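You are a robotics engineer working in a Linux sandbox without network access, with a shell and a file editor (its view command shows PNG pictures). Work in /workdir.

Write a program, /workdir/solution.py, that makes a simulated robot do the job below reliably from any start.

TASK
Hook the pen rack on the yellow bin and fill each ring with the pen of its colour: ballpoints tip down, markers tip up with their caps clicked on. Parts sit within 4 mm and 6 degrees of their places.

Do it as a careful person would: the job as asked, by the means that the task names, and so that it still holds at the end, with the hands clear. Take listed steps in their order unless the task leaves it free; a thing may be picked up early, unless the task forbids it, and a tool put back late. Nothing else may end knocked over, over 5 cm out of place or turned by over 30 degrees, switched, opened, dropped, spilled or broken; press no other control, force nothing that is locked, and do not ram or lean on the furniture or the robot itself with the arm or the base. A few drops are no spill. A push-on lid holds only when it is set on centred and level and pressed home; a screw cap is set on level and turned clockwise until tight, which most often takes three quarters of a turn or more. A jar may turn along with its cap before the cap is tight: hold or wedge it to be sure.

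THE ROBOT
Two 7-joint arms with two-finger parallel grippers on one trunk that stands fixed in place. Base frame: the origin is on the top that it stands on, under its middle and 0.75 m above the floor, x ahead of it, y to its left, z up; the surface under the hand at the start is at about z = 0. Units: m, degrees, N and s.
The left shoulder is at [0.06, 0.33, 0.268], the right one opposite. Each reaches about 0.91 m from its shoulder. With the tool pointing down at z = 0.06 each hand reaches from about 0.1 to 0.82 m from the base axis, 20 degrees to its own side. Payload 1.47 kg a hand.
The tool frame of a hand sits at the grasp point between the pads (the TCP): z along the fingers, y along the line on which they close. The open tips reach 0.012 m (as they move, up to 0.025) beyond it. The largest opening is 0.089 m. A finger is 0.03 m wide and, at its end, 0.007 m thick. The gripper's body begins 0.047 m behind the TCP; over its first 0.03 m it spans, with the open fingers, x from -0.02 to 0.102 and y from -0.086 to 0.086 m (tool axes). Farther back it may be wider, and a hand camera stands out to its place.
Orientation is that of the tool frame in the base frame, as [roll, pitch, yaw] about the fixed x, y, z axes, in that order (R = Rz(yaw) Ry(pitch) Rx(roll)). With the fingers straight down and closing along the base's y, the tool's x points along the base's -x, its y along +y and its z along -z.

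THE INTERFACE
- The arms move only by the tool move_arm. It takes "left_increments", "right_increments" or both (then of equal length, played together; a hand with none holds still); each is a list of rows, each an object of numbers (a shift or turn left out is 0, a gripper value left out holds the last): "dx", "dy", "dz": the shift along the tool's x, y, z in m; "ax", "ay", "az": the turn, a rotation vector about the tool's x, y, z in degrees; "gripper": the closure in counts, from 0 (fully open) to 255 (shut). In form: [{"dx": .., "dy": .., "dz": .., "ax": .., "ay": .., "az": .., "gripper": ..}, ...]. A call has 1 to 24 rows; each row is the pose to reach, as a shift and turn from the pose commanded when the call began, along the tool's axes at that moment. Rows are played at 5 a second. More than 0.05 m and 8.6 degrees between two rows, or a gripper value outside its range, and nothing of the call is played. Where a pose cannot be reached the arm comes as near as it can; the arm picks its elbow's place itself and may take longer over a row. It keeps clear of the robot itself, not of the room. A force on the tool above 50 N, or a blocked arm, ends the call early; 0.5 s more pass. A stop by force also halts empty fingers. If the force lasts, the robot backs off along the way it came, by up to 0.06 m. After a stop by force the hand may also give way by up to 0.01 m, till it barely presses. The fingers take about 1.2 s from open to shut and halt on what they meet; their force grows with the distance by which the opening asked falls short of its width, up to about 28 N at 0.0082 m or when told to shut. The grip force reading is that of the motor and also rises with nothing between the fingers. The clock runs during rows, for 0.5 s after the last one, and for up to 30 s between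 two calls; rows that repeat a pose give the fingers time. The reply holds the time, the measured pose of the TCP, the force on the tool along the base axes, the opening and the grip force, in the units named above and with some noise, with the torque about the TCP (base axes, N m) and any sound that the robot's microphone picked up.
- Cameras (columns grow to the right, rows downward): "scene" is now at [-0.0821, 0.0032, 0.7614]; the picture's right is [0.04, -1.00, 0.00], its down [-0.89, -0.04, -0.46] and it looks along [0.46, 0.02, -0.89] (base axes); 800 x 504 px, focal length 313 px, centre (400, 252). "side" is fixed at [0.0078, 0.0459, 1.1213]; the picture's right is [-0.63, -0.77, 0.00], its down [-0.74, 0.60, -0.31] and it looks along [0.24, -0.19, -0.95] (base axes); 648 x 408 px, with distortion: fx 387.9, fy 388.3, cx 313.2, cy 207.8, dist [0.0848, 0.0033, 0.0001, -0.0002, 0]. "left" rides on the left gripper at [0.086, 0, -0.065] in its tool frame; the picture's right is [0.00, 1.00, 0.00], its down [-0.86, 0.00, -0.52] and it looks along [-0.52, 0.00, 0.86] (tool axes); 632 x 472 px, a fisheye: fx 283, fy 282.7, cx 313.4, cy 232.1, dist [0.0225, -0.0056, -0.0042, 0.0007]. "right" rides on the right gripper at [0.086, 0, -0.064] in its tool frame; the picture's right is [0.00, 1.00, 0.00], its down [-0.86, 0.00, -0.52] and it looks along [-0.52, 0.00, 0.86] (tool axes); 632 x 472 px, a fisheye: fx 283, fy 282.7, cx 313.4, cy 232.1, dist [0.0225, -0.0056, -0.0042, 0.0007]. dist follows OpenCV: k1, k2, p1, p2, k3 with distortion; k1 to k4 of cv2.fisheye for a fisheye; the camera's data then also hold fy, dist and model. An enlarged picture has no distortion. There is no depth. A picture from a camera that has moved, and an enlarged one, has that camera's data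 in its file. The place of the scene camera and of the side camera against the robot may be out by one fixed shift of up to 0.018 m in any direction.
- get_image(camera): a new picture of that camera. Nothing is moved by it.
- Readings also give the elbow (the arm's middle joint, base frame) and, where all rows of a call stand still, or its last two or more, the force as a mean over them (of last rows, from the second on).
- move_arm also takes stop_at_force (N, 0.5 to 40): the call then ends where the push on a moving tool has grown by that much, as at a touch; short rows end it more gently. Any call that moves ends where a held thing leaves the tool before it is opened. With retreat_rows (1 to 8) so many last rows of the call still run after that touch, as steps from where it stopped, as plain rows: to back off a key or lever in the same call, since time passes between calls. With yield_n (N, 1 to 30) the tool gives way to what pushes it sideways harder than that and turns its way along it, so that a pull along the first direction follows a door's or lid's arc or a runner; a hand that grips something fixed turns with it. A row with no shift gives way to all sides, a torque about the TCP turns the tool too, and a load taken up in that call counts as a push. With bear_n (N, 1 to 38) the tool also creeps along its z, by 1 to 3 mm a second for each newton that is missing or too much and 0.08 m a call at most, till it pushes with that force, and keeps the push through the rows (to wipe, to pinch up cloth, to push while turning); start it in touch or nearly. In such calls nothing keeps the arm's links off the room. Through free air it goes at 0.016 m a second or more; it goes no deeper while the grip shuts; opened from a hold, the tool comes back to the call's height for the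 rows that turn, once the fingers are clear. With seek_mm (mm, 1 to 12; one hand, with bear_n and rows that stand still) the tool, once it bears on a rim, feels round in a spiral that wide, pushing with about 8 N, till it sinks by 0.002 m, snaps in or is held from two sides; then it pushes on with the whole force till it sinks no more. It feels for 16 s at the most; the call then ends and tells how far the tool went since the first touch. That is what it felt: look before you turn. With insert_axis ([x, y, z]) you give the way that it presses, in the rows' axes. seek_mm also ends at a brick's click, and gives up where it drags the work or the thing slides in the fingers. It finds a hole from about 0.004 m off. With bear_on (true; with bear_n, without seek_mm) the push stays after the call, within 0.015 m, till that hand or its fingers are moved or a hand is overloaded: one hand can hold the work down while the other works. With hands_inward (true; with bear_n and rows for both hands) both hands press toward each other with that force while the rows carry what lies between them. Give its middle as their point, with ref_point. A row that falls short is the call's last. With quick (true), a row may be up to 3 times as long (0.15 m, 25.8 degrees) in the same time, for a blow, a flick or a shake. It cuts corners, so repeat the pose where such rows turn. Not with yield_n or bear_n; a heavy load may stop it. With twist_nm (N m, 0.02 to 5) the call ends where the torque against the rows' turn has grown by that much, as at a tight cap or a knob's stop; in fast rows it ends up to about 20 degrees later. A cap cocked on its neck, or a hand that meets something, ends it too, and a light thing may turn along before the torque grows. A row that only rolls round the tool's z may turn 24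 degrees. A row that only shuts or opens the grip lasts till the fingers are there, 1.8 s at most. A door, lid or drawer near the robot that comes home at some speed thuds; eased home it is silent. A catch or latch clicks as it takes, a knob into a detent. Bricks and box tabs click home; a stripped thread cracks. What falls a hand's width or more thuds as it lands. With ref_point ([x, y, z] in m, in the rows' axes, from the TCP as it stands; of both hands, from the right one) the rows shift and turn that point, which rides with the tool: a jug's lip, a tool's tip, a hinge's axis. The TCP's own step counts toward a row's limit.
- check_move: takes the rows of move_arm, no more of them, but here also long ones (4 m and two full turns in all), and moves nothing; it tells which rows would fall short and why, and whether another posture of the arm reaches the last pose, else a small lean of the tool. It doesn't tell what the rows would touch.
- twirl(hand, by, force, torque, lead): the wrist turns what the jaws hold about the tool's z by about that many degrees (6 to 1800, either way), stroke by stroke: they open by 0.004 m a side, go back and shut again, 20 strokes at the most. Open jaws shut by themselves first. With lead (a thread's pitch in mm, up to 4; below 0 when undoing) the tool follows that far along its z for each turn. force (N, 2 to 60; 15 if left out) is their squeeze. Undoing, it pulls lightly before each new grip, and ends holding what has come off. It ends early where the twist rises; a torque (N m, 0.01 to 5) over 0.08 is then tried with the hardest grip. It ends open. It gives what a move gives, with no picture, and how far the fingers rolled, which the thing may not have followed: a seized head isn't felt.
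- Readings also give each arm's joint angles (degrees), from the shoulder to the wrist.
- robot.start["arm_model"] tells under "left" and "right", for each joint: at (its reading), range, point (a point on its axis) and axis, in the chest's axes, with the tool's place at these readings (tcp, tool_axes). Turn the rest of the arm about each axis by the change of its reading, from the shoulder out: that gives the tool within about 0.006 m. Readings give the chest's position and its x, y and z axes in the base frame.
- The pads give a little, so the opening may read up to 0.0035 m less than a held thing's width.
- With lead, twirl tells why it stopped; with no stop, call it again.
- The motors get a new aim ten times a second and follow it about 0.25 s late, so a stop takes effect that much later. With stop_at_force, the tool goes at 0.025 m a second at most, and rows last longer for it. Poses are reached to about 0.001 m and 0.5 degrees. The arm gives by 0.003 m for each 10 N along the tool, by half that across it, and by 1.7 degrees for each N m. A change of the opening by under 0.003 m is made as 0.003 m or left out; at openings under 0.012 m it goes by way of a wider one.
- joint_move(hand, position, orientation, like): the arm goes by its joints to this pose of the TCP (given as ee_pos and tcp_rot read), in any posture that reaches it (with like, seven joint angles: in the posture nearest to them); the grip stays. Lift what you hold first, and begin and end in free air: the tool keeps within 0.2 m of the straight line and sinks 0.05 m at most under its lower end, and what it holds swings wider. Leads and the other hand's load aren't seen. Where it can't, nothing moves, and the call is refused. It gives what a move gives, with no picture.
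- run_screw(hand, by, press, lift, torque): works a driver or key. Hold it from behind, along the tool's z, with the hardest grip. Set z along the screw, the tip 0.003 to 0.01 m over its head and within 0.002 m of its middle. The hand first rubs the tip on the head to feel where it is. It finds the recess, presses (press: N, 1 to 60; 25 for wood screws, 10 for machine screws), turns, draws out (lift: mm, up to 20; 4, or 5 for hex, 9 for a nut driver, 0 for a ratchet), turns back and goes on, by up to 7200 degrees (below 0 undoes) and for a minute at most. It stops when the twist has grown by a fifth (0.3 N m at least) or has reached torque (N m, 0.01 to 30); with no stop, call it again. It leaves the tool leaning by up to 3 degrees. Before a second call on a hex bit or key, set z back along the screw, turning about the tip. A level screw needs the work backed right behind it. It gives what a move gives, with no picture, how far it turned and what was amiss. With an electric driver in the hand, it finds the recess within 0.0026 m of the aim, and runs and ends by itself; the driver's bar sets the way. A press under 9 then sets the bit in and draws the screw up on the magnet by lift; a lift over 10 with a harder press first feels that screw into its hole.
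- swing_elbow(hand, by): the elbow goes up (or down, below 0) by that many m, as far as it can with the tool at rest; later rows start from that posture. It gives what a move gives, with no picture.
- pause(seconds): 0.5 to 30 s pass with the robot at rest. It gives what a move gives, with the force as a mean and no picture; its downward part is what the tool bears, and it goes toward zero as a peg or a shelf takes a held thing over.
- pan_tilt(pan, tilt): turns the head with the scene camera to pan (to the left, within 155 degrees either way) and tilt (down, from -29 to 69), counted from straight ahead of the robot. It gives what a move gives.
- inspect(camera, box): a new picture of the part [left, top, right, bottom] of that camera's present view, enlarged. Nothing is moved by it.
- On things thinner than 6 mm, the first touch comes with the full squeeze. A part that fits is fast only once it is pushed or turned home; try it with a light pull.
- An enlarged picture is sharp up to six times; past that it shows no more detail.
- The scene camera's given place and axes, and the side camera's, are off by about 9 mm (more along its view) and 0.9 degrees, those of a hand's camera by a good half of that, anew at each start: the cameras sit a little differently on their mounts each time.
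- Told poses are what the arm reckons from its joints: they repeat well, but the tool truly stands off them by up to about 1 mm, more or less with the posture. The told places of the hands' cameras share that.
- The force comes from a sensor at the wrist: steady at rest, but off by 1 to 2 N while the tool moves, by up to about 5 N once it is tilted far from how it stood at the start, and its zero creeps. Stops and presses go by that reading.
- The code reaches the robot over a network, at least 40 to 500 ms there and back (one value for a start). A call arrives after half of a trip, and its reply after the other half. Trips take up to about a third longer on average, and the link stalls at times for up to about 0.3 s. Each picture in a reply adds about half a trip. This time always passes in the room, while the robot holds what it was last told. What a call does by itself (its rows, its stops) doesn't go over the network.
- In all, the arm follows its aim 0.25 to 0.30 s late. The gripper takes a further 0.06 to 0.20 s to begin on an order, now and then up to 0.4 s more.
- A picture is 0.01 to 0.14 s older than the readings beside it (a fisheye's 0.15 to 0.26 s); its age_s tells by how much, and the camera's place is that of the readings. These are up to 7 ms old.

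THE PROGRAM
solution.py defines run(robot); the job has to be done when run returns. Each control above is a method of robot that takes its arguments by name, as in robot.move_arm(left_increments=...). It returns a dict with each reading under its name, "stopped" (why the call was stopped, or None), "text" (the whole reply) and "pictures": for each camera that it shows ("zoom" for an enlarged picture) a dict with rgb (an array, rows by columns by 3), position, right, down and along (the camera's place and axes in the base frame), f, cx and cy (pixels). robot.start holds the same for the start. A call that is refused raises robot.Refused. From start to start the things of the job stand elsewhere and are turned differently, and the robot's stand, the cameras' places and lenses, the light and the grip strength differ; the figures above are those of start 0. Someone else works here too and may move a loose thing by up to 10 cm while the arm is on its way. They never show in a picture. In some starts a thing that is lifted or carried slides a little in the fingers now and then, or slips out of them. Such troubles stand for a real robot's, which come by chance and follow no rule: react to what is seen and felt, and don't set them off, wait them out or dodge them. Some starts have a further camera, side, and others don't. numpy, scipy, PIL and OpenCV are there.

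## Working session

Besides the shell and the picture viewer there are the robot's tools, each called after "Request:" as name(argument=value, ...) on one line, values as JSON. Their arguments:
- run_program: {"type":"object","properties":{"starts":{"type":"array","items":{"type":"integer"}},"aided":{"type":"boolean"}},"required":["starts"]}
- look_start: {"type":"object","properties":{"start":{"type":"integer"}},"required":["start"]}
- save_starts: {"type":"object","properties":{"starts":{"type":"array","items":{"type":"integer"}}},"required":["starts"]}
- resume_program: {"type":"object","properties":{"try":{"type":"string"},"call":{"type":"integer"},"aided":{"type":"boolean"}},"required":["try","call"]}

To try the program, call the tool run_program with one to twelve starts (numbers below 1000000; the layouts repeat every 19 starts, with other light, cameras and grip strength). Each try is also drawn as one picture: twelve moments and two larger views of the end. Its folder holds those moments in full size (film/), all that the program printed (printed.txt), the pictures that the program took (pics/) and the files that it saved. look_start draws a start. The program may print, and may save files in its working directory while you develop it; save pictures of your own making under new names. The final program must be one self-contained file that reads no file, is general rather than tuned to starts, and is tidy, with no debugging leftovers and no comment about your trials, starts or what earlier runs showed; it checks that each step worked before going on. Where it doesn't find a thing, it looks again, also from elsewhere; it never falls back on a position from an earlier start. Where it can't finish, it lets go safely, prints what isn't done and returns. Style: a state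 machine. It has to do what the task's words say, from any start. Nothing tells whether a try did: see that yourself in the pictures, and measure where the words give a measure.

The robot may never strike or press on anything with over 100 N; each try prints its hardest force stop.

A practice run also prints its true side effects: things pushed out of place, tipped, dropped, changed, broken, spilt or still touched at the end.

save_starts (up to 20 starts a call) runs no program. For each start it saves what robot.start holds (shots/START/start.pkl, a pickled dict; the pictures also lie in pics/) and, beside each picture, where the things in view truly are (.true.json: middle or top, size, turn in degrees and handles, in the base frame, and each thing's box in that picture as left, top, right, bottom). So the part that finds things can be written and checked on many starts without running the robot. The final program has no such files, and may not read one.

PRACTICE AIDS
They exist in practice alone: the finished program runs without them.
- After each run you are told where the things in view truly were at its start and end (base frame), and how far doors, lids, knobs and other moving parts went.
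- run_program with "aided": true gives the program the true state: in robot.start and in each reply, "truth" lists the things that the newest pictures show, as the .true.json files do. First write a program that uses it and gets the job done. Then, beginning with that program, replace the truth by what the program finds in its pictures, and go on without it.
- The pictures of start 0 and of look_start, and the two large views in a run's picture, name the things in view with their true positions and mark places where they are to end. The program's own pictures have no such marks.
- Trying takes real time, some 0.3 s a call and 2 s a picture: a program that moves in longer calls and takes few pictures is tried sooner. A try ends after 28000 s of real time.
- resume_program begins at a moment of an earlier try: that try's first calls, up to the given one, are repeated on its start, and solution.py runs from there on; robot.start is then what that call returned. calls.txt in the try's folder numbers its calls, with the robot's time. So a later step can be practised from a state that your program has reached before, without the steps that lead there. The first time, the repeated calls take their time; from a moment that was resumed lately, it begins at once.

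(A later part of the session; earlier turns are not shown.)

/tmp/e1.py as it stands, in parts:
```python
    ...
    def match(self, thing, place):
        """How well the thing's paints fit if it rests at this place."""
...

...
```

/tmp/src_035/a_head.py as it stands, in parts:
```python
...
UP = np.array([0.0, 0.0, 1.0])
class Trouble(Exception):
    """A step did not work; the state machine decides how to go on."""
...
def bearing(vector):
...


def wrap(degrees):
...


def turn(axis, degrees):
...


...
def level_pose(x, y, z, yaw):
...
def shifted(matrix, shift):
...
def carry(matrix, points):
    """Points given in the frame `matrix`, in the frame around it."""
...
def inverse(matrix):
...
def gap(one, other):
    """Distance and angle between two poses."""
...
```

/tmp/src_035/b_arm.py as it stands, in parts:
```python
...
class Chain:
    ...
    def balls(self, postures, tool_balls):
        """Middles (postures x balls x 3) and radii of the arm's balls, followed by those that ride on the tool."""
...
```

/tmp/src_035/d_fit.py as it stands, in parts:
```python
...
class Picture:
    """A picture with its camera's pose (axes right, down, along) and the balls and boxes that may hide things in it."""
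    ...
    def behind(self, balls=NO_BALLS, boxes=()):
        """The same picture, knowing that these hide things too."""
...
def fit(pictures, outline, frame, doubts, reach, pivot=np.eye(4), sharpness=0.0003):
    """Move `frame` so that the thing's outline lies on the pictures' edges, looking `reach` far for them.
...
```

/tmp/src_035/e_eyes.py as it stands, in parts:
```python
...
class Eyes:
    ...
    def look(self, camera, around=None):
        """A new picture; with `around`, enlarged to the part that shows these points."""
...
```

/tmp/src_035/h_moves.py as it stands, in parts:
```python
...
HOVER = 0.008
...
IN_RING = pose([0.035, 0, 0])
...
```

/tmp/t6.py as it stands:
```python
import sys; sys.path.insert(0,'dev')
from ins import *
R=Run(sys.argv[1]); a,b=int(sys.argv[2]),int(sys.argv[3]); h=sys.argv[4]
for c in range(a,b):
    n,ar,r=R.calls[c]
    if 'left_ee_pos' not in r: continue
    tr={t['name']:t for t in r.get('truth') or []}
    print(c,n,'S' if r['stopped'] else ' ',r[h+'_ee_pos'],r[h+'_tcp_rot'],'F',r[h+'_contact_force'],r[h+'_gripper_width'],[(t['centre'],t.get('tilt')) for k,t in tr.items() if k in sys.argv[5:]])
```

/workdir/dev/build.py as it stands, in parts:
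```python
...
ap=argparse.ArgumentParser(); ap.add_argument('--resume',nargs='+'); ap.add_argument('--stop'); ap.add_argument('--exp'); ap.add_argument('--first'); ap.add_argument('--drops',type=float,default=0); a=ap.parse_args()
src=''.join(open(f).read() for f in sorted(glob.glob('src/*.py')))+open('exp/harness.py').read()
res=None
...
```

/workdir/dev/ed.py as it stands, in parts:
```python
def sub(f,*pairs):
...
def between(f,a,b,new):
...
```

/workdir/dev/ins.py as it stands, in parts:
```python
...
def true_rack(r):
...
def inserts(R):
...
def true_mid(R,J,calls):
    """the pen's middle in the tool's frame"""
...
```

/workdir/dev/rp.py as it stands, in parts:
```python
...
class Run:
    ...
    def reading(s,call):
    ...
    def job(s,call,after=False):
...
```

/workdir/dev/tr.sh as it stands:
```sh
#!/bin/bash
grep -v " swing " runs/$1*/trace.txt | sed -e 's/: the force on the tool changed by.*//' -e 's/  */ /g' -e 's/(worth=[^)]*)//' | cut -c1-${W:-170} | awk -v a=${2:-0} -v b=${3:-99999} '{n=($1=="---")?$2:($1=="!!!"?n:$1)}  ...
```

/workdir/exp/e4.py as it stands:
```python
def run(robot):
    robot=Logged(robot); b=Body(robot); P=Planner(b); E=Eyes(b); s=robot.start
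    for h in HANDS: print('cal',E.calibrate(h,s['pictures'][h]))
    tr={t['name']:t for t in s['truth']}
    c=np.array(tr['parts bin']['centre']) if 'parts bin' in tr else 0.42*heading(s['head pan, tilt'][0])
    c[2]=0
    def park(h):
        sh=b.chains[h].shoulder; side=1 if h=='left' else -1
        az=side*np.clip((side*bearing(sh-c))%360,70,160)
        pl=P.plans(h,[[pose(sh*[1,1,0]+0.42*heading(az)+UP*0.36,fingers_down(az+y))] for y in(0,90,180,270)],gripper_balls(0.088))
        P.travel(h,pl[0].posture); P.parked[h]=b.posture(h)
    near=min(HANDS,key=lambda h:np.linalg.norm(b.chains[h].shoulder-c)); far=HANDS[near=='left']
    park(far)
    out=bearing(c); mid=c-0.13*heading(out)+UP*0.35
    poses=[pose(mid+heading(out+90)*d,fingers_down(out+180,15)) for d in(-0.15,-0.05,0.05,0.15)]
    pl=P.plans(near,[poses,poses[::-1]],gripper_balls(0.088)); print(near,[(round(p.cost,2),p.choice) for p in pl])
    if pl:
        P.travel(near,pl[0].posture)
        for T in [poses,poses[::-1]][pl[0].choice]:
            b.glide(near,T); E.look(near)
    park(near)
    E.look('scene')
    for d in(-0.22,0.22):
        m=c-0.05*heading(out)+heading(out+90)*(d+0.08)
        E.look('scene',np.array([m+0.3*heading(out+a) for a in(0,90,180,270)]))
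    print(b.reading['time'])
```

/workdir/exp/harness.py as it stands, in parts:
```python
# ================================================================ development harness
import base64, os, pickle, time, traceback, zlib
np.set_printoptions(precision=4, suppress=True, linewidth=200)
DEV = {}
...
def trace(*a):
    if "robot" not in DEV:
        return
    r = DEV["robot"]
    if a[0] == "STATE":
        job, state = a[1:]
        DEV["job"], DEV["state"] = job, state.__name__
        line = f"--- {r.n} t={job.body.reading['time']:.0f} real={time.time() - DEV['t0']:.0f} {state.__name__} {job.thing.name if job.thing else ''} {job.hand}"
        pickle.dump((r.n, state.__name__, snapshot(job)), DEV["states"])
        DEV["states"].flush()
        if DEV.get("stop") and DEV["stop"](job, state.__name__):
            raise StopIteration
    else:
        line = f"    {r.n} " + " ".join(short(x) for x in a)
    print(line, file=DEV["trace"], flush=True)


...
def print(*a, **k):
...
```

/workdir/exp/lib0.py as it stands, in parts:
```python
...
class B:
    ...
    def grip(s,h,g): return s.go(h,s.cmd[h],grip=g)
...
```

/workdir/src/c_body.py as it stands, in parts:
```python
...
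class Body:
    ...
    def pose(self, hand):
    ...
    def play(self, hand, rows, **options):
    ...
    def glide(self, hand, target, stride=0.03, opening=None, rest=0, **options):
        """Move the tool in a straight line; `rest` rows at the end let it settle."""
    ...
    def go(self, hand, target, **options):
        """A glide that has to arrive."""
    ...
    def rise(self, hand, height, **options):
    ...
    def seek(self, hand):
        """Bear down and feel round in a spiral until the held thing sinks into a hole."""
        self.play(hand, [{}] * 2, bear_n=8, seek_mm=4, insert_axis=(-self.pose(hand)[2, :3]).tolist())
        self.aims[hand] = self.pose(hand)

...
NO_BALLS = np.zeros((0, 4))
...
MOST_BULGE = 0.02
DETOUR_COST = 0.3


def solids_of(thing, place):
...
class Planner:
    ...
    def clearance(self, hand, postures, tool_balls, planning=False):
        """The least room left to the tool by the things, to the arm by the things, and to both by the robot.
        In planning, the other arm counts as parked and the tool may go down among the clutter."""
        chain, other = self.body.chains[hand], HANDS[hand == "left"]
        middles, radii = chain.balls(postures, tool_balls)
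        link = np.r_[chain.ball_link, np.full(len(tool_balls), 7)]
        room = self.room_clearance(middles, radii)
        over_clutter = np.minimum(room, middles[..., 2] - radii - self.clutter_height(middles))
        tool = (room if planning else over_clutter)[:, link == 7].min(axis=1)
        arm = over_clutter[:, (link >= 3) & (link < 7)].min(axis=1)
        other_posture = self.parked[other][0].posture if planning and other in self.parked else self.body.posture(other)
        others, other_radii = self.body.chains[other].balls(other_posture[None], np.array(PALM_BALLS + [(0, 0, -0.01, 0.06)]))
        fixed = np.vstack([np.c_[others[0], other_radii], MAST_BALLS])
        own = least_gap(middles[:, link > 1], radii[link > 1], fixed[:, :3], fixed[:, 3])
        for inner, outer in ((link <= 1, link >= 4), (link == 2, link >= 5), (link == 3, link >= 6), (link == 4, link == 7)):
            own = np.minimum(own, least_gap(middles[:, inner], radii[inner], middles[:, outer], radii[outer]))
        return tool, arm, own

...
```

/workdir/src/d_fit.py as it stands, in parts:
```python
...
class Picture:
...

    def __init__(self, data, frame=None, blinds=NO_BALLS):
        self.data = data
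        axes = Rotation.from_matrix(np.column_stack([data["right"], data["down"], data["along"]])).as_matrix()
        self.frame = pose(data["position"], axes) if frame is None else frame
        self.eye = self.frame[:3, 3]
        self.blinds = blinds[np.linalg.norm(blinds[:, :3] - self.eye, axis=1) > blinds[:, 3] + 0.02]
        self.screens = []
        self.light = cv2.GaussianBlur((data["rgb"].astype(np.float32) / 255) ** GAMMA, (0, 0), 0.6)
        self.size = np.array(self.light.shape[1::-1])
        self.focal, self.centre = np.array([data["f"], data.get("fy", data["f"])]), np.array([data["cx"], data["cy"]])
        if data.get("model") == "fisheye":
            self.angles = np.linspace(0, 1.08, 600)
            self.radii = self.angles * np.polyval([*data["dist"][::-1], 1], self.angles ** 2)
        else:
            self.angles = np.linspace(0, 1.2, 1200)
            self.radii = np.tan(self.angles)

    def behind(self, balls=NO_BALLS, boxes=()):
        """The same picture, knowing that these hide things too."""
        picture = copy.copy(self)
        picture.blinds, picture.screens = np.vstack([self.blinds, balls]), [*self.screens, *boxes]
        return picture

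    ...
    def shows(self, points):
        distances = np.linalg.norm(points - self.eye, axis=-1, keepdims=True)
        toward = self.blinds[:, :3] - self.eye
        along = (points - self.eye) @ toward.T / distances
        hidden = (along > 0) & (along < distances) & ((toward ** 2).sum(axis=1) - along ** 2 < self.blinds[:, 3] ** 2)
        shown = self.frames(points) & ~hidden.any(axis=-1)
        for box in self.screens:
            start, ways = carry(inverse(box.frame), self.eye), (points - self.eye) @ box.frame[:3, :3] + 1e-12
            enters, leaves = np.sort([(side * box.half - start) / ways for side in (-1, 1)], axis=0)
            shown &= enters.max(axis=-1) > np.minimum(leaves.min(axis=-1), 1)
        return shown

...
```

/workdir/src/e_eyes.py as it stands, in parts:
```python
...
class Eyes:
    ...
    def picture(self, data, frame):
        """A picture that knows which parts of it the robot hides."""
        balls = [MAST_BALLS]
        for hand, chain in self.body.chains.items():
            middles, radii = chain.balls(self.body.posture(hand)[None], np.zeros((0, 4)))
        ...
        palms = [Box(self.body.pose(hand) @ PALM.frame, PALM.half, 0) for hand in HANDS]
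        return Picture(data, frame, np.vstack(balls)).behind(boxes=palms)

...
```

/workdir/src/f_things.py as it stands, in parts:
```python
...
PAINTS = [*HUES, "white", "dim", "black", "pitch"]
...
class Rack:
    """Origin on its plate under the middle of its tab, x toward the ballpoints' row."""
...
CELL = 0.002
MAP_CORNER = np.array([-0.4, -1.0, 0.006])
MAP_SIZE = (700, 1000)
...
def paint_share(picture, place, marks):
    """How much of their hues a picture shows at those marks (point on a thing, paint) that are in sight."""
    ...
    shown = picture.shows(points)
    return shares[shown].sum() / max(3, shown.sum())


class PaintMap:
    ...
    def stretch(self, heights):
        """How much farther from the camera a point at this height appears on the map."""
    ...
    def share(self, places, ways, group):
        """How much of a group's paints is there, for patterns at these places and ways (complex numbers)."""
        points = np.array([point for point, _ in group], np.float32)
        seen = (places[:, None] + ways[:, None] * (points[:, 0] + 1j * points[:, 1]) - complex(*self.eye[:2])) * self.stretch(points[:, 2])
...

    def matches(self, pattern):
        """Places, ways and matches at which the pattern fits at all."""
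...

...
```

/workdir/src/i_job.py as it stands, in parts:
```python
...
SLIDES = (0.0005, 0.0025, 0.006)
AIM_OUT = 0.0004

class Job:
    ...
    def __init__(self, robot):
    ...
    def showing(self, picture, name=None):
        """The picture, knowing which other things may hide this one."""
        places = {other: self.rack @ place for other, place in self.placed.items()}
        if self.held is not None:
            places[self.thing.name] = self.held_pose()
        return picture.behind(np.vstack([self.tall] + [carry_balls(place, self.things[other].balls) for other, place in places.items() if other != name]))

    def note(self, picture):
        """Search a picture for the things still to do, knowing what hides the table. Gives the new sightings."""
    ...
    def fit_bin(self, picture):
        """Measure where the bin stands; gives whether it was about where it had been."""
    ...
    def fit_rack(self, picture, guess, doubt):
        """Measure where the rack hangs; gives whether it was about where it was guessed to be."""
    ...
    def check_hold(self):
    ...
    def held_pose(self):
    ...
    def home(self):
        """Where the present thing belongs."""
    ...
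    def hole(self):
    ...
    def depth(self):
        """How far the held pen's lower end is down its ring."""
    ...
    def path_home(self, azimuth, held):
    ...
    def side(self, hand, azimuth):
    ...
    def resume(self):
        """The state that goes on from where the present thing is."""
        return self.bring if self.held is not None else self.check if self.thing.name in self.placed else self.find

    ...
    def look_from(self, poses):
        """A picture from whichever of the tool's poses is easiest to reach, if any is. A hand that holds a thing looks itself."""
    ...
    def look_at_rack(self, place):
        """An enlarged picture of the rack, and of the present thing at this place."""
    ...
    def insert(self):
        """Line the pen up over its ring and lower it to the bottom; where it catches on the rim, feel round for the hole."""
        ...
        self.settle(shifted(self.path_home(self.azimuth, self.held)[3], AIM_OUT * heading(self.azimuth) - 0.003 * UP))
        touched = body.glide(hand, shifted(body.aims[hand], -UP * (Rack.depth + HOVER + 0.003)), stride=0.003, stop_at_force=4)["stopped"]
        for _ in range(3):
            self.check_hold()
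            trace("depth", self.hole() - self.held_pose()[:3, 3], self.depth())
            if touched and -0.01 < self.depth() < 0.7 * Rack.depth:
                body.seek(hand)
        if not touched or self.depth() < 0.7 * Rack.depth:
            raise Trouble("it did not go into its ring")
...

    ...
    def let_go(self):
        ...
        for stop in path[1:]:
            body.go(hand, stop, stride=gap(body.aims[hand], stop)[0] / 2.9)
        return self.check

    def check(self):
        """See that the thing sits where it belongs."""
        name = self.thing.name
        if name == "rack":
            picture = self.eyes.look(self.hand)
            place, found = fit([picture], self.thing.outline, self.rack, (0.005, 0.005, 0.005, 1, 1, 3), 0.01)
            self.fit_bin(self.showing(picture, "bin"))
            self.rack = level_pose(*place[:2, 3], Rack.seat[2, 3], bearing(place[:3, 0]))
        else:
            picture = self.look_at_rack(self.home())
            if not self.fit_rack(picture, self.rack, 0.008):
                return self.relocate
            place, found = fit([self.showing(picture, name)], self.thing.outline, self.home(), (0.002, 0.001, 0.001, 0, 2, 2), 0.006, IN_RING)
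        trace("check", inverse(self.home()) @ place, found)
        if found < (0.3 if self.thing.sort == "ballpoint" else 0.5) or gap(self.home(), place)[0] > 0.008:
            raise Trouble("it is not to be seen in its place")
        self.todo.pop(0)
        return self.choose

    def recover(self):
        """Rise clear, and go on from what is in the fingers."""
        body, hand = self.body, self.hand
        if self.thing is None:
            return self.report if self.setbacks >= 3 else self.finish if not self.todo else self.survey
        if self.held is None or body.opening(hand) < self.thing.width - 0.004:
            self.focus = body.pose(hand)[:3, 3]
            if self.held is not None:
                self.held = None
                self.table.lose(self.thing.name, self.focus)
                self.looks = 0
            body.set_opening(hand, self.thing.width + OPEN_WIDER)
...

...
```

```bash
cd /workdir; W=200 dev/tr.sh 038_start303 443 470 | cut -c1-200; timeout 100 python3 /tmp/t6.py 038_start303 443 464 right; grep -h "^4[45][0-9] " runs/038_start303/calls.txt | head -0; python3 - <<'E'
import sys; sys.path.insert(0,'dev')
from rp import *
R=Run('038_start303')
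for c in range(452,460): print(c,R.calls[c][0],{k:(v if not isinstance(v,list) else (len(v),v[-1])) for k,v in R.calls[c][1].items()}, (R.calls[c][2].get('text') or '')[:300].replace('\n',' | '), R.calls[c][2].get('right_joint angles'))
E
```

```text
 443 rack <[379.5 -25.6 114. ] rv[ 0. 0. -89.] yaw-89.0> 0.7368 0.9091
 443 hold <[-0.5 0.2 -0.1] rv[-0. 0.6 -0. ] yaw-0.0> [0.6796 0.6763 0.6957]
 448 rack <[379.5 -26.5 114. ] rv[ 0. 0. -89.2] yaw-89.2> 0.7910 0.0000
 451 stopped stopped in row 9 (right hand)
 451 depth [-0.0002 -0.0001 0.015 ] 0.0150
 452 depth [-0.0013 -0.0003 0.0397] 0.0397
 452 depth [-0.0013 -0.0003 0.0397] 0.0397
--- 452 t=917 real=1258 let_go clear right
!!! clear: the right hand stopped 4 mm and 1 degrees short
--- 455 t=922 real=1264 recover clear right
--- 457 t=925 real=1266 relocate clear right
 459 route 0.0300 2
 464 rack <[ 375.9 -409.2 114. ] rv[ -0. -0. -179.4] yaw-179.4> 0.4401 0.2667
 464 route 0.0300 1
 467 route 0.0300 1
 470 rack <[380.4 -22.7 114. ] rv[ 0. 0. -87.9] yaw-87.9> 0.6820 0.9410
--- 470 t=948 real=1294 find clear right
 470 look at [ 0.7 -0.1 0. ]
--- 470 t=948 real=1294 find clear right
 470 look at [ 0.75 -0.25 0. ]
 470 route 0.0300 2
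444 move_arm   [0.4193, -0.1044, 0.2222] [-180.0, -80.4, 75.9] F [0.5, -0.4, 0.2] 0.0104 []
445 move_arm   [0.4275, -0.0762, 0.2205] [179.8, -80.3, 76.1] F [1.0, -0.5, 0.4] 0.0104 []
446 move_arm   [0.4272, -0.0757, 0.1927] [179.7, -80.3, 76.2] F [1.1, -0.4, 0.4] 0.0104 []
447 pause   [0.4271, -0.0756, 0.1927] [179.7, -80.3, 76.2] F [1.3, -0.5, 0.4] 0.0104 []
449 move_arm   [0.427, -0.0766, 0.1897] [179.8, -80.3, 76.1] F [1.0, -0.5, 0.4] 0.0104 []
450 move_arm   [0.427, -0.0758, 0.1898] [179.7, -80.3, 76.2] F [0.9, -0.4, 0.3] 0.0104 []
451 move_arm S [0.4273, -0.0753, 0.1696] [179.7, -80.3, 76.2] F [0.9, -0.6, 0.3] 0.0104 []
452 move_arm   [0.4276, -0.0761, 0.1446] [178.6, -81.2, 76.4] F [1.2, 0.4, 7.7] 0.0104 []
453 move_arm   [0.4277, -0.0763, 0.1446] [178.8, -81.3, 76.9] F [2.0, 0.6, 7.3] 0.0104 []
454 move_arm   [0.4278, -0.0764, 0.1446] [179.0, -81.4, 76.8] F [1.0, -0.3, 0.5] 0.0196 []
455 move_arm   [0.4218, -0.0903, 0.1398] [-179.5, -80.3, 75.3] F [1.0, -0.3, 0.6] 0.0196 []
456 move_arm   [0.4219, -0.0901, 0.1399] [-179.6, -80.3, 75.4] F [0.9, -0.2, 0.5] 0.0236 []
457 move_arm   [0.4214, -0.0904, 0.2046] [-179.3, -80.3, 75.1] F [0.8, -0.4, 0.4] 0.0236 []
458 pause   [0.4217, -0.0905, 0.2047] [-179.6, -80.3, 75.4] F [0.9, -0.3, 0.7] 0.0236 []
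460 joint_move   [0.5, -0.1378, 0.2668] [-177.7, -59.1, 91.7] F [0.6, 0.1, 0.0] 0.0236 []
461 joint_move   [0.456, -0.1215, 0.3252] [177.0, -32.8, 123.1] F [0.0, 1.0, 0.4] 0.0236 []
462 joint_move   [0.4515, -0.1518, 0.4206] [180.0, 0.0, 135.1] F [-0.1, 0.3, 0.1] 0.0236 []
463 pause   [0.4516, -0.1518, 0.4201] [-179.9, 0.0, 135.1] F [0.2, 0.4, 0.2] 0.0236 []
452 move_arm {'right_increments': (2, {}), 'bear_n': 8, 'seek_mm': 4, 'insert_axis': (3, 0.1684870699542765)} time: 916.6 | left_ee_pos: [-0.1391, 0.6287, 0.4201] | left_tcp_rot: [179.9, 0.0, 33.7] | left_contact_force: [0.5, -0.6, 0.0] | left_mean force: [0.48, -0.58, 0.05] | left_moment: [0.08, 0.07, -0.01] | left_gripper_width: 0.02 | left_grip_force: 0.0 | left_joint angles: [-76.2, -26.0, -33.7, 104.9, -14.2, 97.1, -7 [20.6, 9.0, -13.5, 151.6, 108.8, 76.1, -160.6]
453 move_arm {'right_increments': (1, {'dx': 0.0004941141907232882, 'dy': 1.868888603429042e-06, 'dz': -7.647008422428762e-05, 'ax': 0.0, 'ay': 0.0, 'az': 0.0})} time: 917.8 | left_ee_pos: [-0.1391, 0.6287, 0.4201] | left_tcp_rot: [179.9, 0.0, 33.7] | left_contact_force: [0.5, -0.5, 0.0] | left_moment: [0.08, 0.06, -0.01] | left_gripper_width: 0.02 | left_grip_force: 0.0 | left_joint angles: [-76.2, -26.0, -33.7, 104.8, -14.2, 97.1, -75.2] | left_elbow: [0.01, 0.25, 0.5511] [20.4, 9.4, -13.6, 151.1, 107.8, 76.7, -160.5]
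454 move_arm {'right_increments': (2, {'gripper': 199})} time: 920.0 | left_ee_pos: [-0.1391, 0.6287, 0.4202] | left_tcp_rot: [179.9, 0.0, 33.7] | left_contact_force: [0.4, -0.6, 0.0] | left_mean force: [0.45, -0.57, 0.04] | left_moment: [0.08, 0.06, -0.01] | left_gripper_width: 0.02 | left_grip_force: 0.1 | left_joint angles: [-76.2, -26.0, -33.7, 104.8, -14.2, 97.1, -7 [20.4, 9.5, -13.6, 151.1, 107.8, 76.8, -160.5]
455 move_arm {'right_increments': (3, {'dx': -0.0036234896150929563, 'dy': -1.370512843701377e-05, 'dz': -0.013605886049014524, 'ax': 0.0, 'ay': 0.0, 'az': 0.0})} time: 921.6 | left_ee_pos: [-0.1391, 0.6287, 0.4202] | left_tcp_rot: [179.9, 0.0, 33.7] | left_contact_force: [0.5, -0.6, 0.0] | left_moment: [0.08, 0.07, -0.01] | left_gripper_width: 0.02 | left_grip_force: 0.0 | left_joint angles: [-76.2, -26.0, -33.7, 104.8, -14.2, 97.1, -75.2] | left_elbow: [0.01, 0.25, 0.5511] [19.2, 8.8, -14.8, 152.3, 105.3, 76.7, -160.5]
456 move_arm {'right_increments': (2, {'gripper': 188})} time: 922.9 | left_ee_pos: [-0.1391, 0.6287, 0.4202] | left_tcp_rot: [179.9, 0.0, 33.7] | left_contact_force: [0.5, -0.6, 0.0] | left_mean force: [0.48, -0.56, 0.04] | left_moment: [0.08, 0.07, -0.01] | left_gripper_width: 0.02 | left_grip_force: 0.1 | left_joint angles: [-76.2, -26.0, -33.7, 104.8, -14.2, 97.1, -7 [19.2, 8.8, -14.8, 152.2, 105.3, 76.8, -160.5]
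457 move_arm {'right_increments': (5, {'dx': 0.0640707254907755, 'dy': -9.557135587173748e-05, 'dz': -0.010951392660371095, 'ax': 0.0, 'ay': 0.0, 'az': 0.0})} time: 924.8 | left_ee_pos: [-0.1391, 0.6287, 0.4202] | left_tcp_rot: [179.9, 0.0, 33.7] | left_contact_force: [0.5, -0.6, 0.0] | left_moment: [0.08, 0.07, -0.01] | left_gripper_width: 0.02 | left_grip_force: 0.0 | left_joint angles: [-76.2, -26.0, -33.7, 104.9, -14.2, 97.1, -75.2] | left_elbow: [0.01, 0.25, 0.5511] [19.5, -5.5, -14.2, 154.3, 101.2, 70.5, -149.3]
458 pause {'seconds': 0.5} time: 926.2 | left_ee_pos: [-0.1391, 0.6287, 0.4202] | left_tcp_rot: [179.9, 0.0, 33.7] | left_contact_force: [0.5, -0.6, 0.2] | left_mean force: [0.49, -0.55, 0.07] | left_moment: [0.08, 0.07, -0.01] | left_gripper_width: 0.02 | left_grip_force: 0.1 | left_joint angles: [-76.2, -26.0, -33.7, 104.8, -14.2, 97.1, -7 [19.4, -5.4, -14.2, 154.2, 101.2, 70.6, -149.4]
459 get_image {'camera': 'right'} taken None
```

```bash
cd /workdir; cp -r src /tmp/src_038; grep -n "rack <\|stopped\|bin <" runs/038_start303/trace.txt | awk '$2>460' | cut -c1-170 | head -20; python3 - <<'E'
import sys,glob,os; sys.path.insert(0,'dev')
from rp import *
import re
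from collections import Counter
C=Counter()
for d in sorted(glob.glob('runs/03[78]_*')):
    R=Run(os.path.basename(d))
    for c,(n,a,r) in R.calls.items():
        if 'seek_mm' in a and 'text' in r:
            h=[k for k in a if 'increments' in k][0].split('_')[0]; p=R.reading(c-1); q=R.reading(c+3)
            t=r['text']; tail=t[t.rfind('head pan'):][25:260] if 'head pan' in t else t[-200:]
            print(R.k,c,'S' if r['stopped'] else '-',round(r['time']-p['time'],1),np.round((np.array(r[h+'_ee_pos'])-p[h+'_ee_pos'])*1000,1),r[h+'_contact_force'], tail.replace('\n',' ')[:110] if R.k in(303,309) else '')
E
```

```text
494:!!! clear: the right hand stopped 4 mm and 1 degrees short
501:    464 rack <[ 375.9 -409.2  114. ] rv[  -0.    -0.  -179.4] yaw-179.4> 0.4401 0.2667
506:    470 rack <[380.4 -22.7 114. ] rv[  0.    0.  -87.9] yaw-87.9> 0.6820 0.9410
701:    602 rack <[381.7 -27.8 114. ] rv[  0.   0. -88.] yaw-88.0> 0.5621 0.9762
228 565 - 20.3 [ -0.3  -1.  -24.8] [0.5, 0.5, 8.4] 
228 601 - 19.8 [ -1.3  -0.6 -25.6] [-0.6, -0.4, 11.6] 
228 675 S 5.2 [ -0.4  -1.3 -25. ] [0.4, -0.6, 1.4] 
232 337 - 19.4 [ -0.3  -0.6 -24.7] [1.9, 2.5, 5.7] 
232 405 - 19.3 [ -0.6   0.  -25.4] [2.4, 0.4, 8.3] 
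236 526 - 19.5 [ -0.4  -0.5 -23.5] [0.5, 0.9, 5.1] 
245 117 S 9.9 [ -3.6   1.9 -42.7] [-0.9, 0.7, 0.2] 
245 152 S 9.2 [ -2.9  -0.6 -41.8] [0.0, 1.3, 1.0] 
245 492 S 6.9 [ -0.5  -3.6 -25.3] [-1.0, 0.9, 3.2] 
245 536 S 6.4 [  1.5  -2.9 -26. ] [-0.9, 0.3, 3.5] 
245 598 S 6.3 [  1.   -3.2 -25.6] [-0.9, 0.4, 3.2] 
301 432 S 6.1 [  1.4  -1.5 -24.7] [-0.2, 0.5, 0.9] 
302 351 S 6.7 [  2.8  -2.4 -24.9] [-0.7, 0.1, 0.3] 
303 94 S 10.5 [  0.5   3.9 -42.2] [0.1, -0.5, 1.7] .6] stopped in row 2 (left hand): it sank and bears again, or is held from two sides; the commanded pose is no
303 345 - 19.7 [  0.1   0.3 -26. ] [-0.5, 3.0, 9.2] .6]
303 381 - 19.5 [  0.4   0.1 -26. ] [0.1, 1.4, 8.8] .6]
303 452 - 18.9 [  0.3  -0.8 -25. ] [1.2, 0.4, 7.7] .6]
306 293 - 19.6 [ -0.4  -0.7 -24.9] [2.3, -4.8, 9.8] 
309 291 - 20.0 [  0.1  -1.2 -25.3] [2.2, 4.8, 7.0] .8]
309 370 S 5.6 [ -0.7  -1.5 -24.8] [1.6, 2.5, 0.6] .8] stopped in row 2 (left hand): it sank and bears again, or is held from two sides; the commanded pose is no
310 426 S 4.0 [ -0.3  -1.6 -24.8] [0.5, 0.7, 0.8] 
```

```bash
cd /workdir; for d in runs/03[3458]_*; do awk -v r=$(basename $d) '$1=="---"{st=$5; th=$6} $2=="rack"&&$3~/^</{f=$(NF-1); s=$NF; n++; if(f<0.35||s<0.25||f+s<0.85) printf "%s %s %s %s:%s/%s\n", r,$1,st,th,f,s}' $d/trace.txt; done | head -40; echo; for d in runs/03[34578]_*; do awk '$1=="---"{th=$6; first=1} $2=="depth"&&first{first=0; print th, ($NF<0.03?($NF<0.005?"rim":"catch"):"ok")}' $d/trace.txt; done | sort | uniq -c; for d in runs/03[34578]_*; do awk '$1=="---"{th=$6 ($7=="cap"?"cap":"")} $2=="check"{print th, $NF}' $d/trace.txt; done | sort -k1,1 -k2,2n | awk '{if(c[$1]++<4) s[$1]=s[$1]" "$2} END{for(k in s) print k,s[k]}'
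```

```text
035_start211 147 insert orange:0.4783/0.0000
035_start211 156 insert orange:0.4762/0.0000
035_start211 166 insert orange:0.3810/0.0000
035_start211 176 insert orange:0.6500/0.0000
035_start211 517 insert clear:0.6761/0.0000
035_start212 587 insert clear:0.5789/0.0000
035_start218 75 insert black:0.3514/0.0000
035_start227 453 insert clear:0.6491/0.0000
038_start303 448 insert clear:0.7910/0.0000
038_start303 464 relocate clear:0.4401/0.2667
038_start305 420 insert clear:0.5684/0.2500

     28 black ok
      8 black rim
     16 blue catch
     22 blue ok
      7 clear catch
     29 clear ok
     35 orange ok
      1 orange rim
     35 purple ok
     14 red catch
     24 red ok
     36 teal ok
      9 white catch
     27 white ok
orange  0.7540 0.8438 0.8504 0.8594
purple  0.6984 0.7698 0.7984 0.8175
red  0.6826 0.6970 0.7186 0.7202
white  0.6892 0.6918 0.7047 0.7095
clear  0.4118 0.4231 0.5000 0.5065
rack  0.8329 0.8333 0.8411 0.8438
purplecap  0.9667 0.9792 0.9792 0.9792
black  0.8974 0.9237 0.9304 0.9316
teal  0.8651 0.8800 0.8889 0.8898
orangecap  0.9565 0.9592 0.9655 0.9667
blue  0.5964 0.6467 0.6687 0.6829
```

```bash
cd /workdir; cat dev/ins.py | head -50; for d in runs/03[34578]_*; do awk -v r=$(basename $d) '$1=="---"{th=$6; st=$5; first=1} st=="insert"&&th=="black"&&($2=="rack"||$2=="hold"){l=l" | "$0} $2=="depth"&&first&&th=="black"{first=0; if($NF<0.005) print r, l; l=""}' $d/trace.txt; done | sed 's/  */ /g; s/rv\[ *-*0\. *-*0\. *-*[0-9.]* *\]//g' | cut -c1-260
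```

```text
"""true hold of pens (dithered truth) against the believed one, and the true miss over the ring"""
import sys; sys.path.insert(0,'dev')
from rp import *
def true_rack(r):
    t=[t for t in r.get('truth') or [] if t['name']=='pen rack']
    return t and level_pose(*t[0]['centre'][:2],0.114,t[0]['yaw'])@pose([0.0095,0,0])
def inserts(R):
    for i,s in enumerate(R.S):
        if s[1]=='insert' and R.S[i+1][1]=='let_go':
            c0=[x[0] for x in R.S[:i] if x[1]=='lift'][-1]
            yield c0,s[0],R.S[i+1][0]
def true_mid(R,J,calls):
    """the pen's middle in the tool's frame"""
    out=[]
    for c in calls:
        n,a,r=R.calls[c]
        if 'left_ee_pos' not in r or not r.get('truth'): continue
        T=pose(r[J.hand+'_ee_pos'],turn('xyz',r[J.hand+'_tcp_rot']))
        P=[carry(inverse(T),t['centre']) for t in r['truth'] if t['name'] in('ballpoint pen','chart marker','permanent marker')]
        P=[p for p in P if np.linalg.norm(p-carry(J.held,J.thing.middle))<0.02]
        if P: out.append(P[0])
    return np.array(out)
if __name__=='__main__':
  for name in sys.argv[1:]:
    R=Run(name)
    for c0,c1,c2 in inserts(R):
        J=R.job(c2,after=True)
        down=[c for c in range(c1,c2+1) if 'stop_at_force' in R.calls[c][1]][0]
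        M=true_mid(R,J,range(c1,down)); m=carry(inverse(J.held),M.mean(0))
        Tr=true_rack(R.calls[down-1][2]); T=R.reading(down-1); T=pose(T[J.hand+'_ee_pos'],turn('xyz',T[J.hand+'_tcp_rot']))@J.held
        e=T[:3,:3].T@(carry(Tr,Rack.holes[J.thing.name])-J.hole())
        print(R.name,down,J.thing.name.ljust(7),J.hand[0],'true mid in believed frame',np.round(m*1000,1),'true hole - believed',np.round(e[1:]*1000,1),'miss',np.round((m-e)[1:]*1000,1),'CAUGHT' if down<c2 else '')
033_start204 | 88 rack <[379.1 -28.2 114. ]  yaw-89.4> 0.8805 0.9231 | 88 hold <[-0.9 0.1 1.1] rv[ 0. -0.2 -0.2] yaw-0.2> [0.8780 0.8659 0.8720] | 93 rack <[379.1 -29.1 114. ]  yaw-89.6> 0.8333 0.6000
034_start194 | 81 rack <[379.8 -27.5 114. ]  yaw-89.5> 0.7970 0.8647 | 81 hold <[-1.4 0.1 0.7] rv[ 0. 0.5 -0.4] yaw-0.4> [0.8497 0.8352 0.8352] | 86 rack <[380. -27.4 114. ]  yaw-89.7> 0.7941 0.7500
035_start211 | 78 rack <[381.4 -27.5 114. ]  yaw-89.5> 0.9071 0.7990 | 78 hold <[-0.2 0.2 1.2] rv[-0. -0.1 0.1] yaw0.1> [0.8623 0.8393 0.8393] | 83 rack <[380.7 -27.2 114. ]  yaw-89.6> 0.8000 0.8222
035_start213 | 81 rack <[383.7 -27.8 114. ]  yaw-89.6> 0.8796 0.8462 | 81 hold <[-1. 0.1 0.9] rv[0.1 0.1 0.3] yaw0.3> [0.8580 0.8588 0.8529] | 86 rack <[382.5 -27.1 114. ]  yaw-89.4> 0.7792 1.0000
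035_start215 | 70 rack <[381.6 -27.5 114. ]  yaw-89.2> 0.9130 1.0000 | 70 hold <[-0. 0.1 0.5]  yaw-0.1> [0.8144 0.8144 0.8084] | 75 rack <[381.2 -27.1 114. ]  yaw-89.1> 0.6747 0.7413
035_start218 | 70 rack <[381.5 27.6 114. ]  yaw-89.7> 0.9242 1.0000 | 70 hold <[-1.2 0.1 0.8] rv[-0.1 0.4 -0.8] yaw-0.8> [0.7531 0.7273 0.7378] | 75 rack <[385.1 21. 114. ]  yaw-90.3> 0.3514 0.0000
037_start245 | 108 rack <[ 505.2 -248.7 114. ]  yaw-44.1> 0.8381 0.8851 | 108 hold <[-0.2 0.2 0.4] rv[ 0. -0.1 -0.1] yaw-0.1> [0.7976 0.8214 0.8214] | 113 rack <[ 504.6 -248. 114. ]  yaw-44.2> 0.8491 0.9952
038_start303 | 85 rack <[376.7 -27.7 114. ]  yaw-89.4> 0.8239 0.7132 | 85 hold <[-1.6 0.1 0.7] rv[ 0. 0.2 -0.3] yaw-0.3> [0.8313 0.8424 0.8373] | 90 rack <[377. -26.8 114. ]  yaw-89.5> 0.8152 0.7500
```

```bash
cd /workdir; cat > /tmp/t9.py <<'E'
import sys,glob,os; sys.path.insert(0,'dev')
from ins import *
for d in sorted(glob.glob('runs/03[3457]_*')):
    R=Run(os.path.basename(d))
    for c0,c1,c2 in inserts(R):
        J=R.job(c2,after=True)
        if J.thing.name not in sys.argv[1:]: continue
        try:
            down=[c for c in range(c1,c2+1) if 'stop_at_force' in R.calls[c][1]]
            down=[c for c in down if list(v for k,v in R.calls[c][1].items() if 'incr' in k)[0][-1]['dx']<-0.04][0]
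            M=true_mid(R,J,range(c1,down)); m=carry(inverse(J.held),M.mean(0))
            Tr=true_rack(R.calls[down-1][2]); T=R.reading(down-1); T=pose(T[J.hand+'_ee_pos'],turn('xyz',T[J.hand+'_tcp_rot']))@J.held
            e=T[:3,:3].T@(carry(Tr,Rack.holes[J.thing.name])-J.hole()); aim=T[:3,:3].T@(T[:3,3]-J.hole())
            r=R.calls[down][2]; Z=(pose(r[J.hand+'_ee_pos'],turn('xyz',r[J.hand+'_tcp_rot']))@J.held)[2,3]
            print(R.k,down,J.thing.name.ljust(6),J.hand[0],'az',round(wrap(J.azimuth-bearing(J.rack[:3,0]))),'mid',np.round(m*1000,1),'hole',np.round(e[1:]*1000,1),'miss',np.round((m-e+aim)[1:]*1000,1),'depth',round(114-Z*1000,1))
        except Exception as ex: print(R.k,'err',repr(ex)[:60])
E
timeout 500 python3 /tmp/t9.py black
```

```text
198 90 black  l az -174 mid [67.9 -0.1  1. ] hole [-0.5  1.5] miss [ 0.2 -0.5] depth 41.9
201 78 black  r az -129 mid [68.2 -0.3  1.8] hole [-0.1  1.9] miss [-0.1 -0.1] depth 42.2
204 96 black  l az 150 mid [68.   0.4  1.1] hole [0.2 1.3] miss [-0.3 -1.2] depth -0.2
207 77 black  r az -79 mid [66.3  0.3  0.8] hole [1.6 0.4] miss [-1.7  0.9] depth 39.5
194 89 black  l az 146 mid [67.7 -0.4  0.4] hole [0.3 1.7] miss [-0.7 -1.7] depth -0.1
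195 79 black  l az -169 mid [68.1  0.4  0.7] hole [0.3 1.2] miss [0.5 0.1] depth 41.9
200 85 black  l az 135 mid [67.7  0.2  0.3] hole [-0.4  0.8] miss [0.4 0.3] depth 41.7
202 87 black  l az 150 mid [67.6  0.4  0.8] hole [-0.4  1.1] miss [0.1 0.1] depth 41.7
206 95 black  r az 30 mid [68.6 -0.4  1.3] hole [-0.6 -0.1] miss [0.3 2. ] depth 42.7
209 88 black  l az 126 mid [67.7 -0.3  0.4] hole [-1.3  1. ] miss [ 1.  -0.4] depth 41.8
210 79 black  r az 21 mid [67.9  0.   0.3] hole [-0.   0.4] miss [0.1 0.8] depth 41.9
211 86 black  l az 165 mid [68.   0.2  0.5] hole [-1.   1.8] miss [ 1.8 -0.5] depth -0.5
212 93 black  r az -120 mid [69.1 -0.2  0.9] hole [-0.5  0.4] miss [0.1 1.2] depth 43.0
213 89 black  r az -120 mid [67.5  0.2  0.8] hole [0.4 1.6] miss [-0.7 -1.1] depth -0.4
214 87 black  l az -169 mid [68.1 -0.2  0.2] hole [0.1 0.2] miss [-0.5  0.1] depth 42.1
215 78 black  r az -129 mid [67.  -0.2  0.9] hole [0.5 1.8] miss [-1.  -0.4] depth -1.3
216 93 black  l az 146 mid [67.6 -0.2  0.2] hole [0.5 0.8] miss [-0.5  0.6] depth 41.6
217 85 black  l az 171 mid [67.9 -0.   0.9] hole [0.6 1.1] miss [-0.9  0.3] depth 42.0
218 78 black  r az 27 mid [67.8  0.3  0.2] hole [2. 1.] miss [-1.5 -0.2] depth -0.4
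222 87 black  l az 165 mid [67.9  0.2  0.6] hole [0.5 1.6] miss [-0.6 -0.9] depth 42.1
224 88 black  l az 150 mid [67.6 -0.1  0.6] hole [-0.4  2. ] miss [ 0.1 -0.9] depth 41.6
227 87 black  l az 146 mid [68.   0.1  0.1] hole [0.4 0.6] miss [-0.3  0.3] depth 42.1
228 87 black  l az 126 mid [67.6  0.1  0.9] hole [-0.8  2.7] miss [-0.2 -1.4] depth 41.7
231 136 black  l az 150 mid [67.9 -0.2  0.7] hole [-0.3 -0.1] miss [0.5 1.5] depth 42.2
232 79 black  r az -120 mid [67.7  0.   1.1] hole [0.2 2. ] miss [ 0.1 -0.3] depth 41.8
236 92 black  l az -174 mid [67.9 -0.5  0.7] hole [-0.5  1.3] miss [-0.1 -0.1] depth 41.9
245 116 black  r az 180 mid [66.9  0.4  0.5] hole [1.1 2. ] miss [-1.  -1.6] depth -1.5
```

```bash
cd /workdir; timeout 550 python3 /tmp/t9.py teal orange purple red white blue clear > /tmp/o9.txt; python3 - <<'E'
import re,numpy as np
D={}
for l in open('/tmp/o9.txt'):
    m=re.match(r'(\d+) \d+ (\w+) +(\w) az (\S+) mid \[(.*?)\] hole \[(.*?)\] miss \[(.*?)\] depth (\S+)',l)
    if m and m[1]!='245': D.setdefault(m[2],[]).append([*map(float,m[6].split()),*map(float,m[7].split()),float(m[8])])
for k,v in D.items():
    v=np.array(v); ok=v[:,4]>30
    print(k,len(v),'hole',v[:,:2].mean(0).round(1),'miss',v[:,2:4].mean(0).round(1),v[:,2:4].std(0).round(1),'caught',(~ok).sum(),v[~ok,2:4].mean(0).round(1) if (~ok).any() else '', 'ok',v[ok,2:4].mean(0).round(1))
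E
```

```text
teal 26 hole [0.2 0.7] miss [-0.  -0.1] [0.8 0.9] caught 0  ok [-0.  -0.1]
orange 26 hole [0.  0.5] miss [0.2 0. ] [0.7 0.9] caught 0  ok [0.2 0. ]
purple 25 hole [0.3 0.3] miss [0.1 0.2] [0.6 0.9] caught 0  ok [0.1 0.2]
red 26 hole [0.1 0.2] miss [-1.1 -0.4] [0.9 1.3] caught 10 [-1.2 -1.3] ok [-1.1  0.1]
blue 26 hole [ 0.1 -0. ] miss [-1.3 -0.2] [0.7 0.7] caught 13 [-1.4 -0.5] ok [-1.2  0.1]
white 26 hole [-0. -0.] miss [-1.3 -0.1] [0.6 0.7] caught 6 [-1.  -0.5] ok [-1.4 -0. ]
clear 25 hole [0.2 0.2] miss [-1.3 -0.3] [0.8 0.7] caught 4 [-1.  -1.1] ok [-1.4 -0.1]
```

```bash
cd /workdir; python3 - <<'E'
import sys; sys.path.insert(0,'dev')
from ed import *
sub('src/c_body.py',('''        self.play(hand, [{}] * 2, bear_n=8, seek_mm=4, insert_axis=(-self.pose(hand)[2, :3]).tolist())
''','''        if not self.play(hand, [{}] * 2, bear_n=8, seek_mm=4, insert_axis=(-self.pose(hand)[2, :3]).tolist())["stopped"]:
            self.rise(hand, 0.004, rest=1)  # takes the push off
'''),
('''        In planning, the other arm counts as parked and the tool may go down among the clutter."""
''','''        In planning, the other arm counts as parked and the tool may go down among the clutter."""
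        if len(postures) > BATCH:
            return np.hstack([self.clearance(hand, postures[first:first + BATCH], tool_balls, planning) for first in range(0, len(postures), BATCH)])
'''),
('DETOUR_COST = 0.3\n','DETOUR_COST = 0.3\nBATCH = 64\n'))
sub('src/d_fit.py',('''        along = (points - self.eye) @ toward.T / distances
        hidden = (along > 0) & (along < distances) & ((toward ** 2).sum(axis=1) - along ** 2 < self.blinds[:, 3] ** 2)
''','''        along = ((points - self.eye) / distances).astype(np.float32) @ toward.T.astype(np.float32)
        hidden = (along < distances) & (along > np.sqrt((toward ** 2).sum(axis=1) - self.blinds[:, 3] ** 2))
'''),
('''        picture.blinds, picture.screens = np.vstack([self.blinds, balls]), [*self.screens, *boxes]
''','''        picture.blinds = np.vstack([self.blinds, balls[np.linalg.norm(balls[:, :3] - self.eye, axis=1) > balls[:, 3] + 0.02]])
        picture.screens = [*self.screens, *boxes]
'''),
('''    def __init__(self, data, frame=None, blinds=NO_BALLS):''','''    def __init__(self, data, frame=None):'''),
('''        self.blinds = blinds[np.linalg.norm(blinds[:, :3] - self.eye, axis=1) > blinds[:, 3] + 0.02]
        self.screens = []
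''','''        self.blinds, self.screens = NO_BALLS, []
'''))
sub('src/e_eyes.py',('Picture(data, frame, np.vstack(balls)).behind(boxes=palms)','Picture(data, frame).behind(np.vstack(balls), palms)'))
between('src/f_things.py','        points = np.array([point for point, _ in group], np.float32)','    def matches(self','''        eye, corner, total = complex(*self.eye[:2]), complex(*MAP_CORNER[:2]), 0
        for (x, y, z), paint in group:
            cells = (places + ways * complex(x, y) - eye) * float(self.stretch(z) / CELL) + ((eye - corner) / CELL + 0.5 + 0.5j)
            rows, columns = cells.real.astype(np.int32).clip(0, MAP_SIZE[0] - 1), cells.imag.astype(np.int32).clip(0, MAP_SIZE[1] - 1)
            total += self.paints[PAINTS.index(paint)].take(rows * MAP_SIZE[1] + columns)
        return total / len(group)

''')
sub('src/f_things.py',('return shares[shown].sum() / max(3, shown.sum())','return (shares[shown].sum() + 0.3) / (shown.sum() + 1)'))
sub('src/i_job.py',('AIM_OUT = 0.0004','AIM_OUT = 0.001'),
('''        touched = body.glide(hand, shifted(body.aims[hand], -UP * (Rack.depth + HOVER + 0.003)), stride=0.003, stop_at_force=4)["stopped"]
        for _ in range(3):
            self.check_hold()
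            trace("depth", self.hole() - self.held_pose()[:3, 3], self.depth())
            if touched and -0.01 < self.depth() < 0.7 * Rack.depth:
                body.seek(hand)
''','''        bottom = shifted(body.aims[hand], -UP * (Rack.depth + HOVER + 0.003))
        touched = body.glide(hand, bottom, stride=0.003, stop_at_force=4)["stopped"]
        trace("depth", self.hole() - self.held_pose()[:3, 3], self.depth())
        if touched and 0.2 * Rack.depth < self.depth() < 0.7 * Rack.depth:
            touched = body.glide(hand, bottom, stride=0.003, stop_at_force=7)["stopped"]
        for _ in range(3):
            self.check_hold()
            trace("depth", self.hole() - self.held_pose()[:3, 3], self.depth())
            if touched and -0.01 < self.depth() < 0.7 * Rack.depth:
                body.seek(hand)
'''),
('self.check if self.thing.name in self.placed else self.find','self.review if self.thing.name in self.placed else self.find'),
('''            body.go(hand, stop, stride=gap(body.aims[hand], stop)[0] / 2.9)''','''            body.glide(hand, stop, stride=gap(body.aims[hand], stop)[0] / 2.9)'''),
('''        if self.held is not None:
            return self.bring
        self.placed.pop(self.thing.name, None)
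        return self.relocate if np.linalg.norm((self.focus - self.bin[:3, 3])[:2]) < 0.2 else self.find
''','''        return self.relocate if self.held is None and np.linalg.norm((self.focus - self.bin[:3, 3])[:2]) < 0.2 else self.resume()
'''))
between('src/i_job.py','    def check(self):','    def recover(self):','''    def check(self):
        """See that the thing sits where it belongs; if it does not seem to, look once more from another side."""
        name = self.thing.name
        if name == "rack":
            picture = self.eyes.look(self.hand)
            place, found = fit([picture], self.thing.outline, self.rack, (0.005, 0.005, 0.005, 1, 1, 3), 0.01)
            self.fit_bin(self.showing(picture, "bin"))
        else:
            picture = self.look_at_rack(self.home())
            if not self.fit_rack(picture, self.rack, 0.008):
                return self.relocate
            place, found = fit([self.showing(picture, name)], self.thing.outline, self.home(), (0.002, 0.001, 0.001, 0, 2, 2), 0.006, IN_RING)
        trace("check", inverse(self.home()) @ place, found)
        if found >= (0.3 if self.thing.sort == "ballpoint" else 0.5) and gap(self.home(), place)[0] < 0.008:
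            if name == "rack":
                self.rack = level_pose(*place[:2, 3], Rack.seat[2, 3], bearing(place[:3, 0]))
            self.todo.pop(0)
            return self.choose
        self.failures["check"] += 1
        if self.failures["check"] % 2:
            return self.review
        del self.placed[name]
        raise Trouble("it is not to be seen in its place")

    def review(self):
        """Bring the camera to where it sees the thing's home from a little aside."""
        self.look_from([self.path_home(self.azimuth + aside, inverse(self.grip.tool))[0] for aside in (-30, -15, 15, 30)])
        return self.check

''')
sub('exp/harness.py',('real={time.time() - DEV[\'t0\']:.0f} {state','real={time.time() - DEV[\'t0\']:.0f},{time.process_time():.0f},{resource.getrusage(0).ru_maxrss // 1000}M {state'),('import base64, os,','import resource, base64, os,'))
E
cat dev/lib.py | head -20; timeout 300 python3 /tmp/t8.py 038_start300
```

```text
import sys,pickle,os; sys.path.insert(0,'dev')
exec(''.join(open(f).read() for f in sorted(__import__('glob').glob('src/*.py'))))
from cam import bright
from mont import mont
from logs import load
def trace(*a): pass
TRUTH=pickle.load(open('dev/truth.pkl','rb'))
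class Fake:
    def __init__(s,start): s.start=start
def start_pictures(k,cams=('scene','left','right')):
    s=pickle.load(open(f'shots/{k}/start.pkl','rb')); b=Body(Fake(s)); E=Eyes(b); out=[]
    for c in cams:
        if c in HANDS: E.calibrate(c,s['pictures'][c])
        out.append(Picture(s['pictures'][c],b.pose(c)@E.mounts[c] if c in HANDS else None,E.blinds())); out[-1].cam=c; out[-1].k=k
    return out
def run_pictures(run):
    L=load(run); b=Body(Fake(L[0][2])); E=Eyes(b); out=[]
    for h in HANDS: E.calibrate(h,L[0][2]['pictures'][h])
    for i,(n,a,r) in enumerate(L):
        if 'left_ee_pos' in r: b.reading=r
rss 121.512
map 121 MB 0.38 s
bin 28 MB 0.24 s
rest 28 MB 0.29 s
map 121 MB 0.27 s
bin 28 MB 0.18 s
rest 28 MB 0.22 s
map 121 MB 0.21 s
bin 28 MB 0.09 s
rest 28 MB 0.24 s
map 121 MB 0.23 s
bin 28 MB 0.12 s
rest 28 MB 0.26 s
find_bin 121 MB 4.29 s
tall 112 MB 1.07 s
rss 319.276
```

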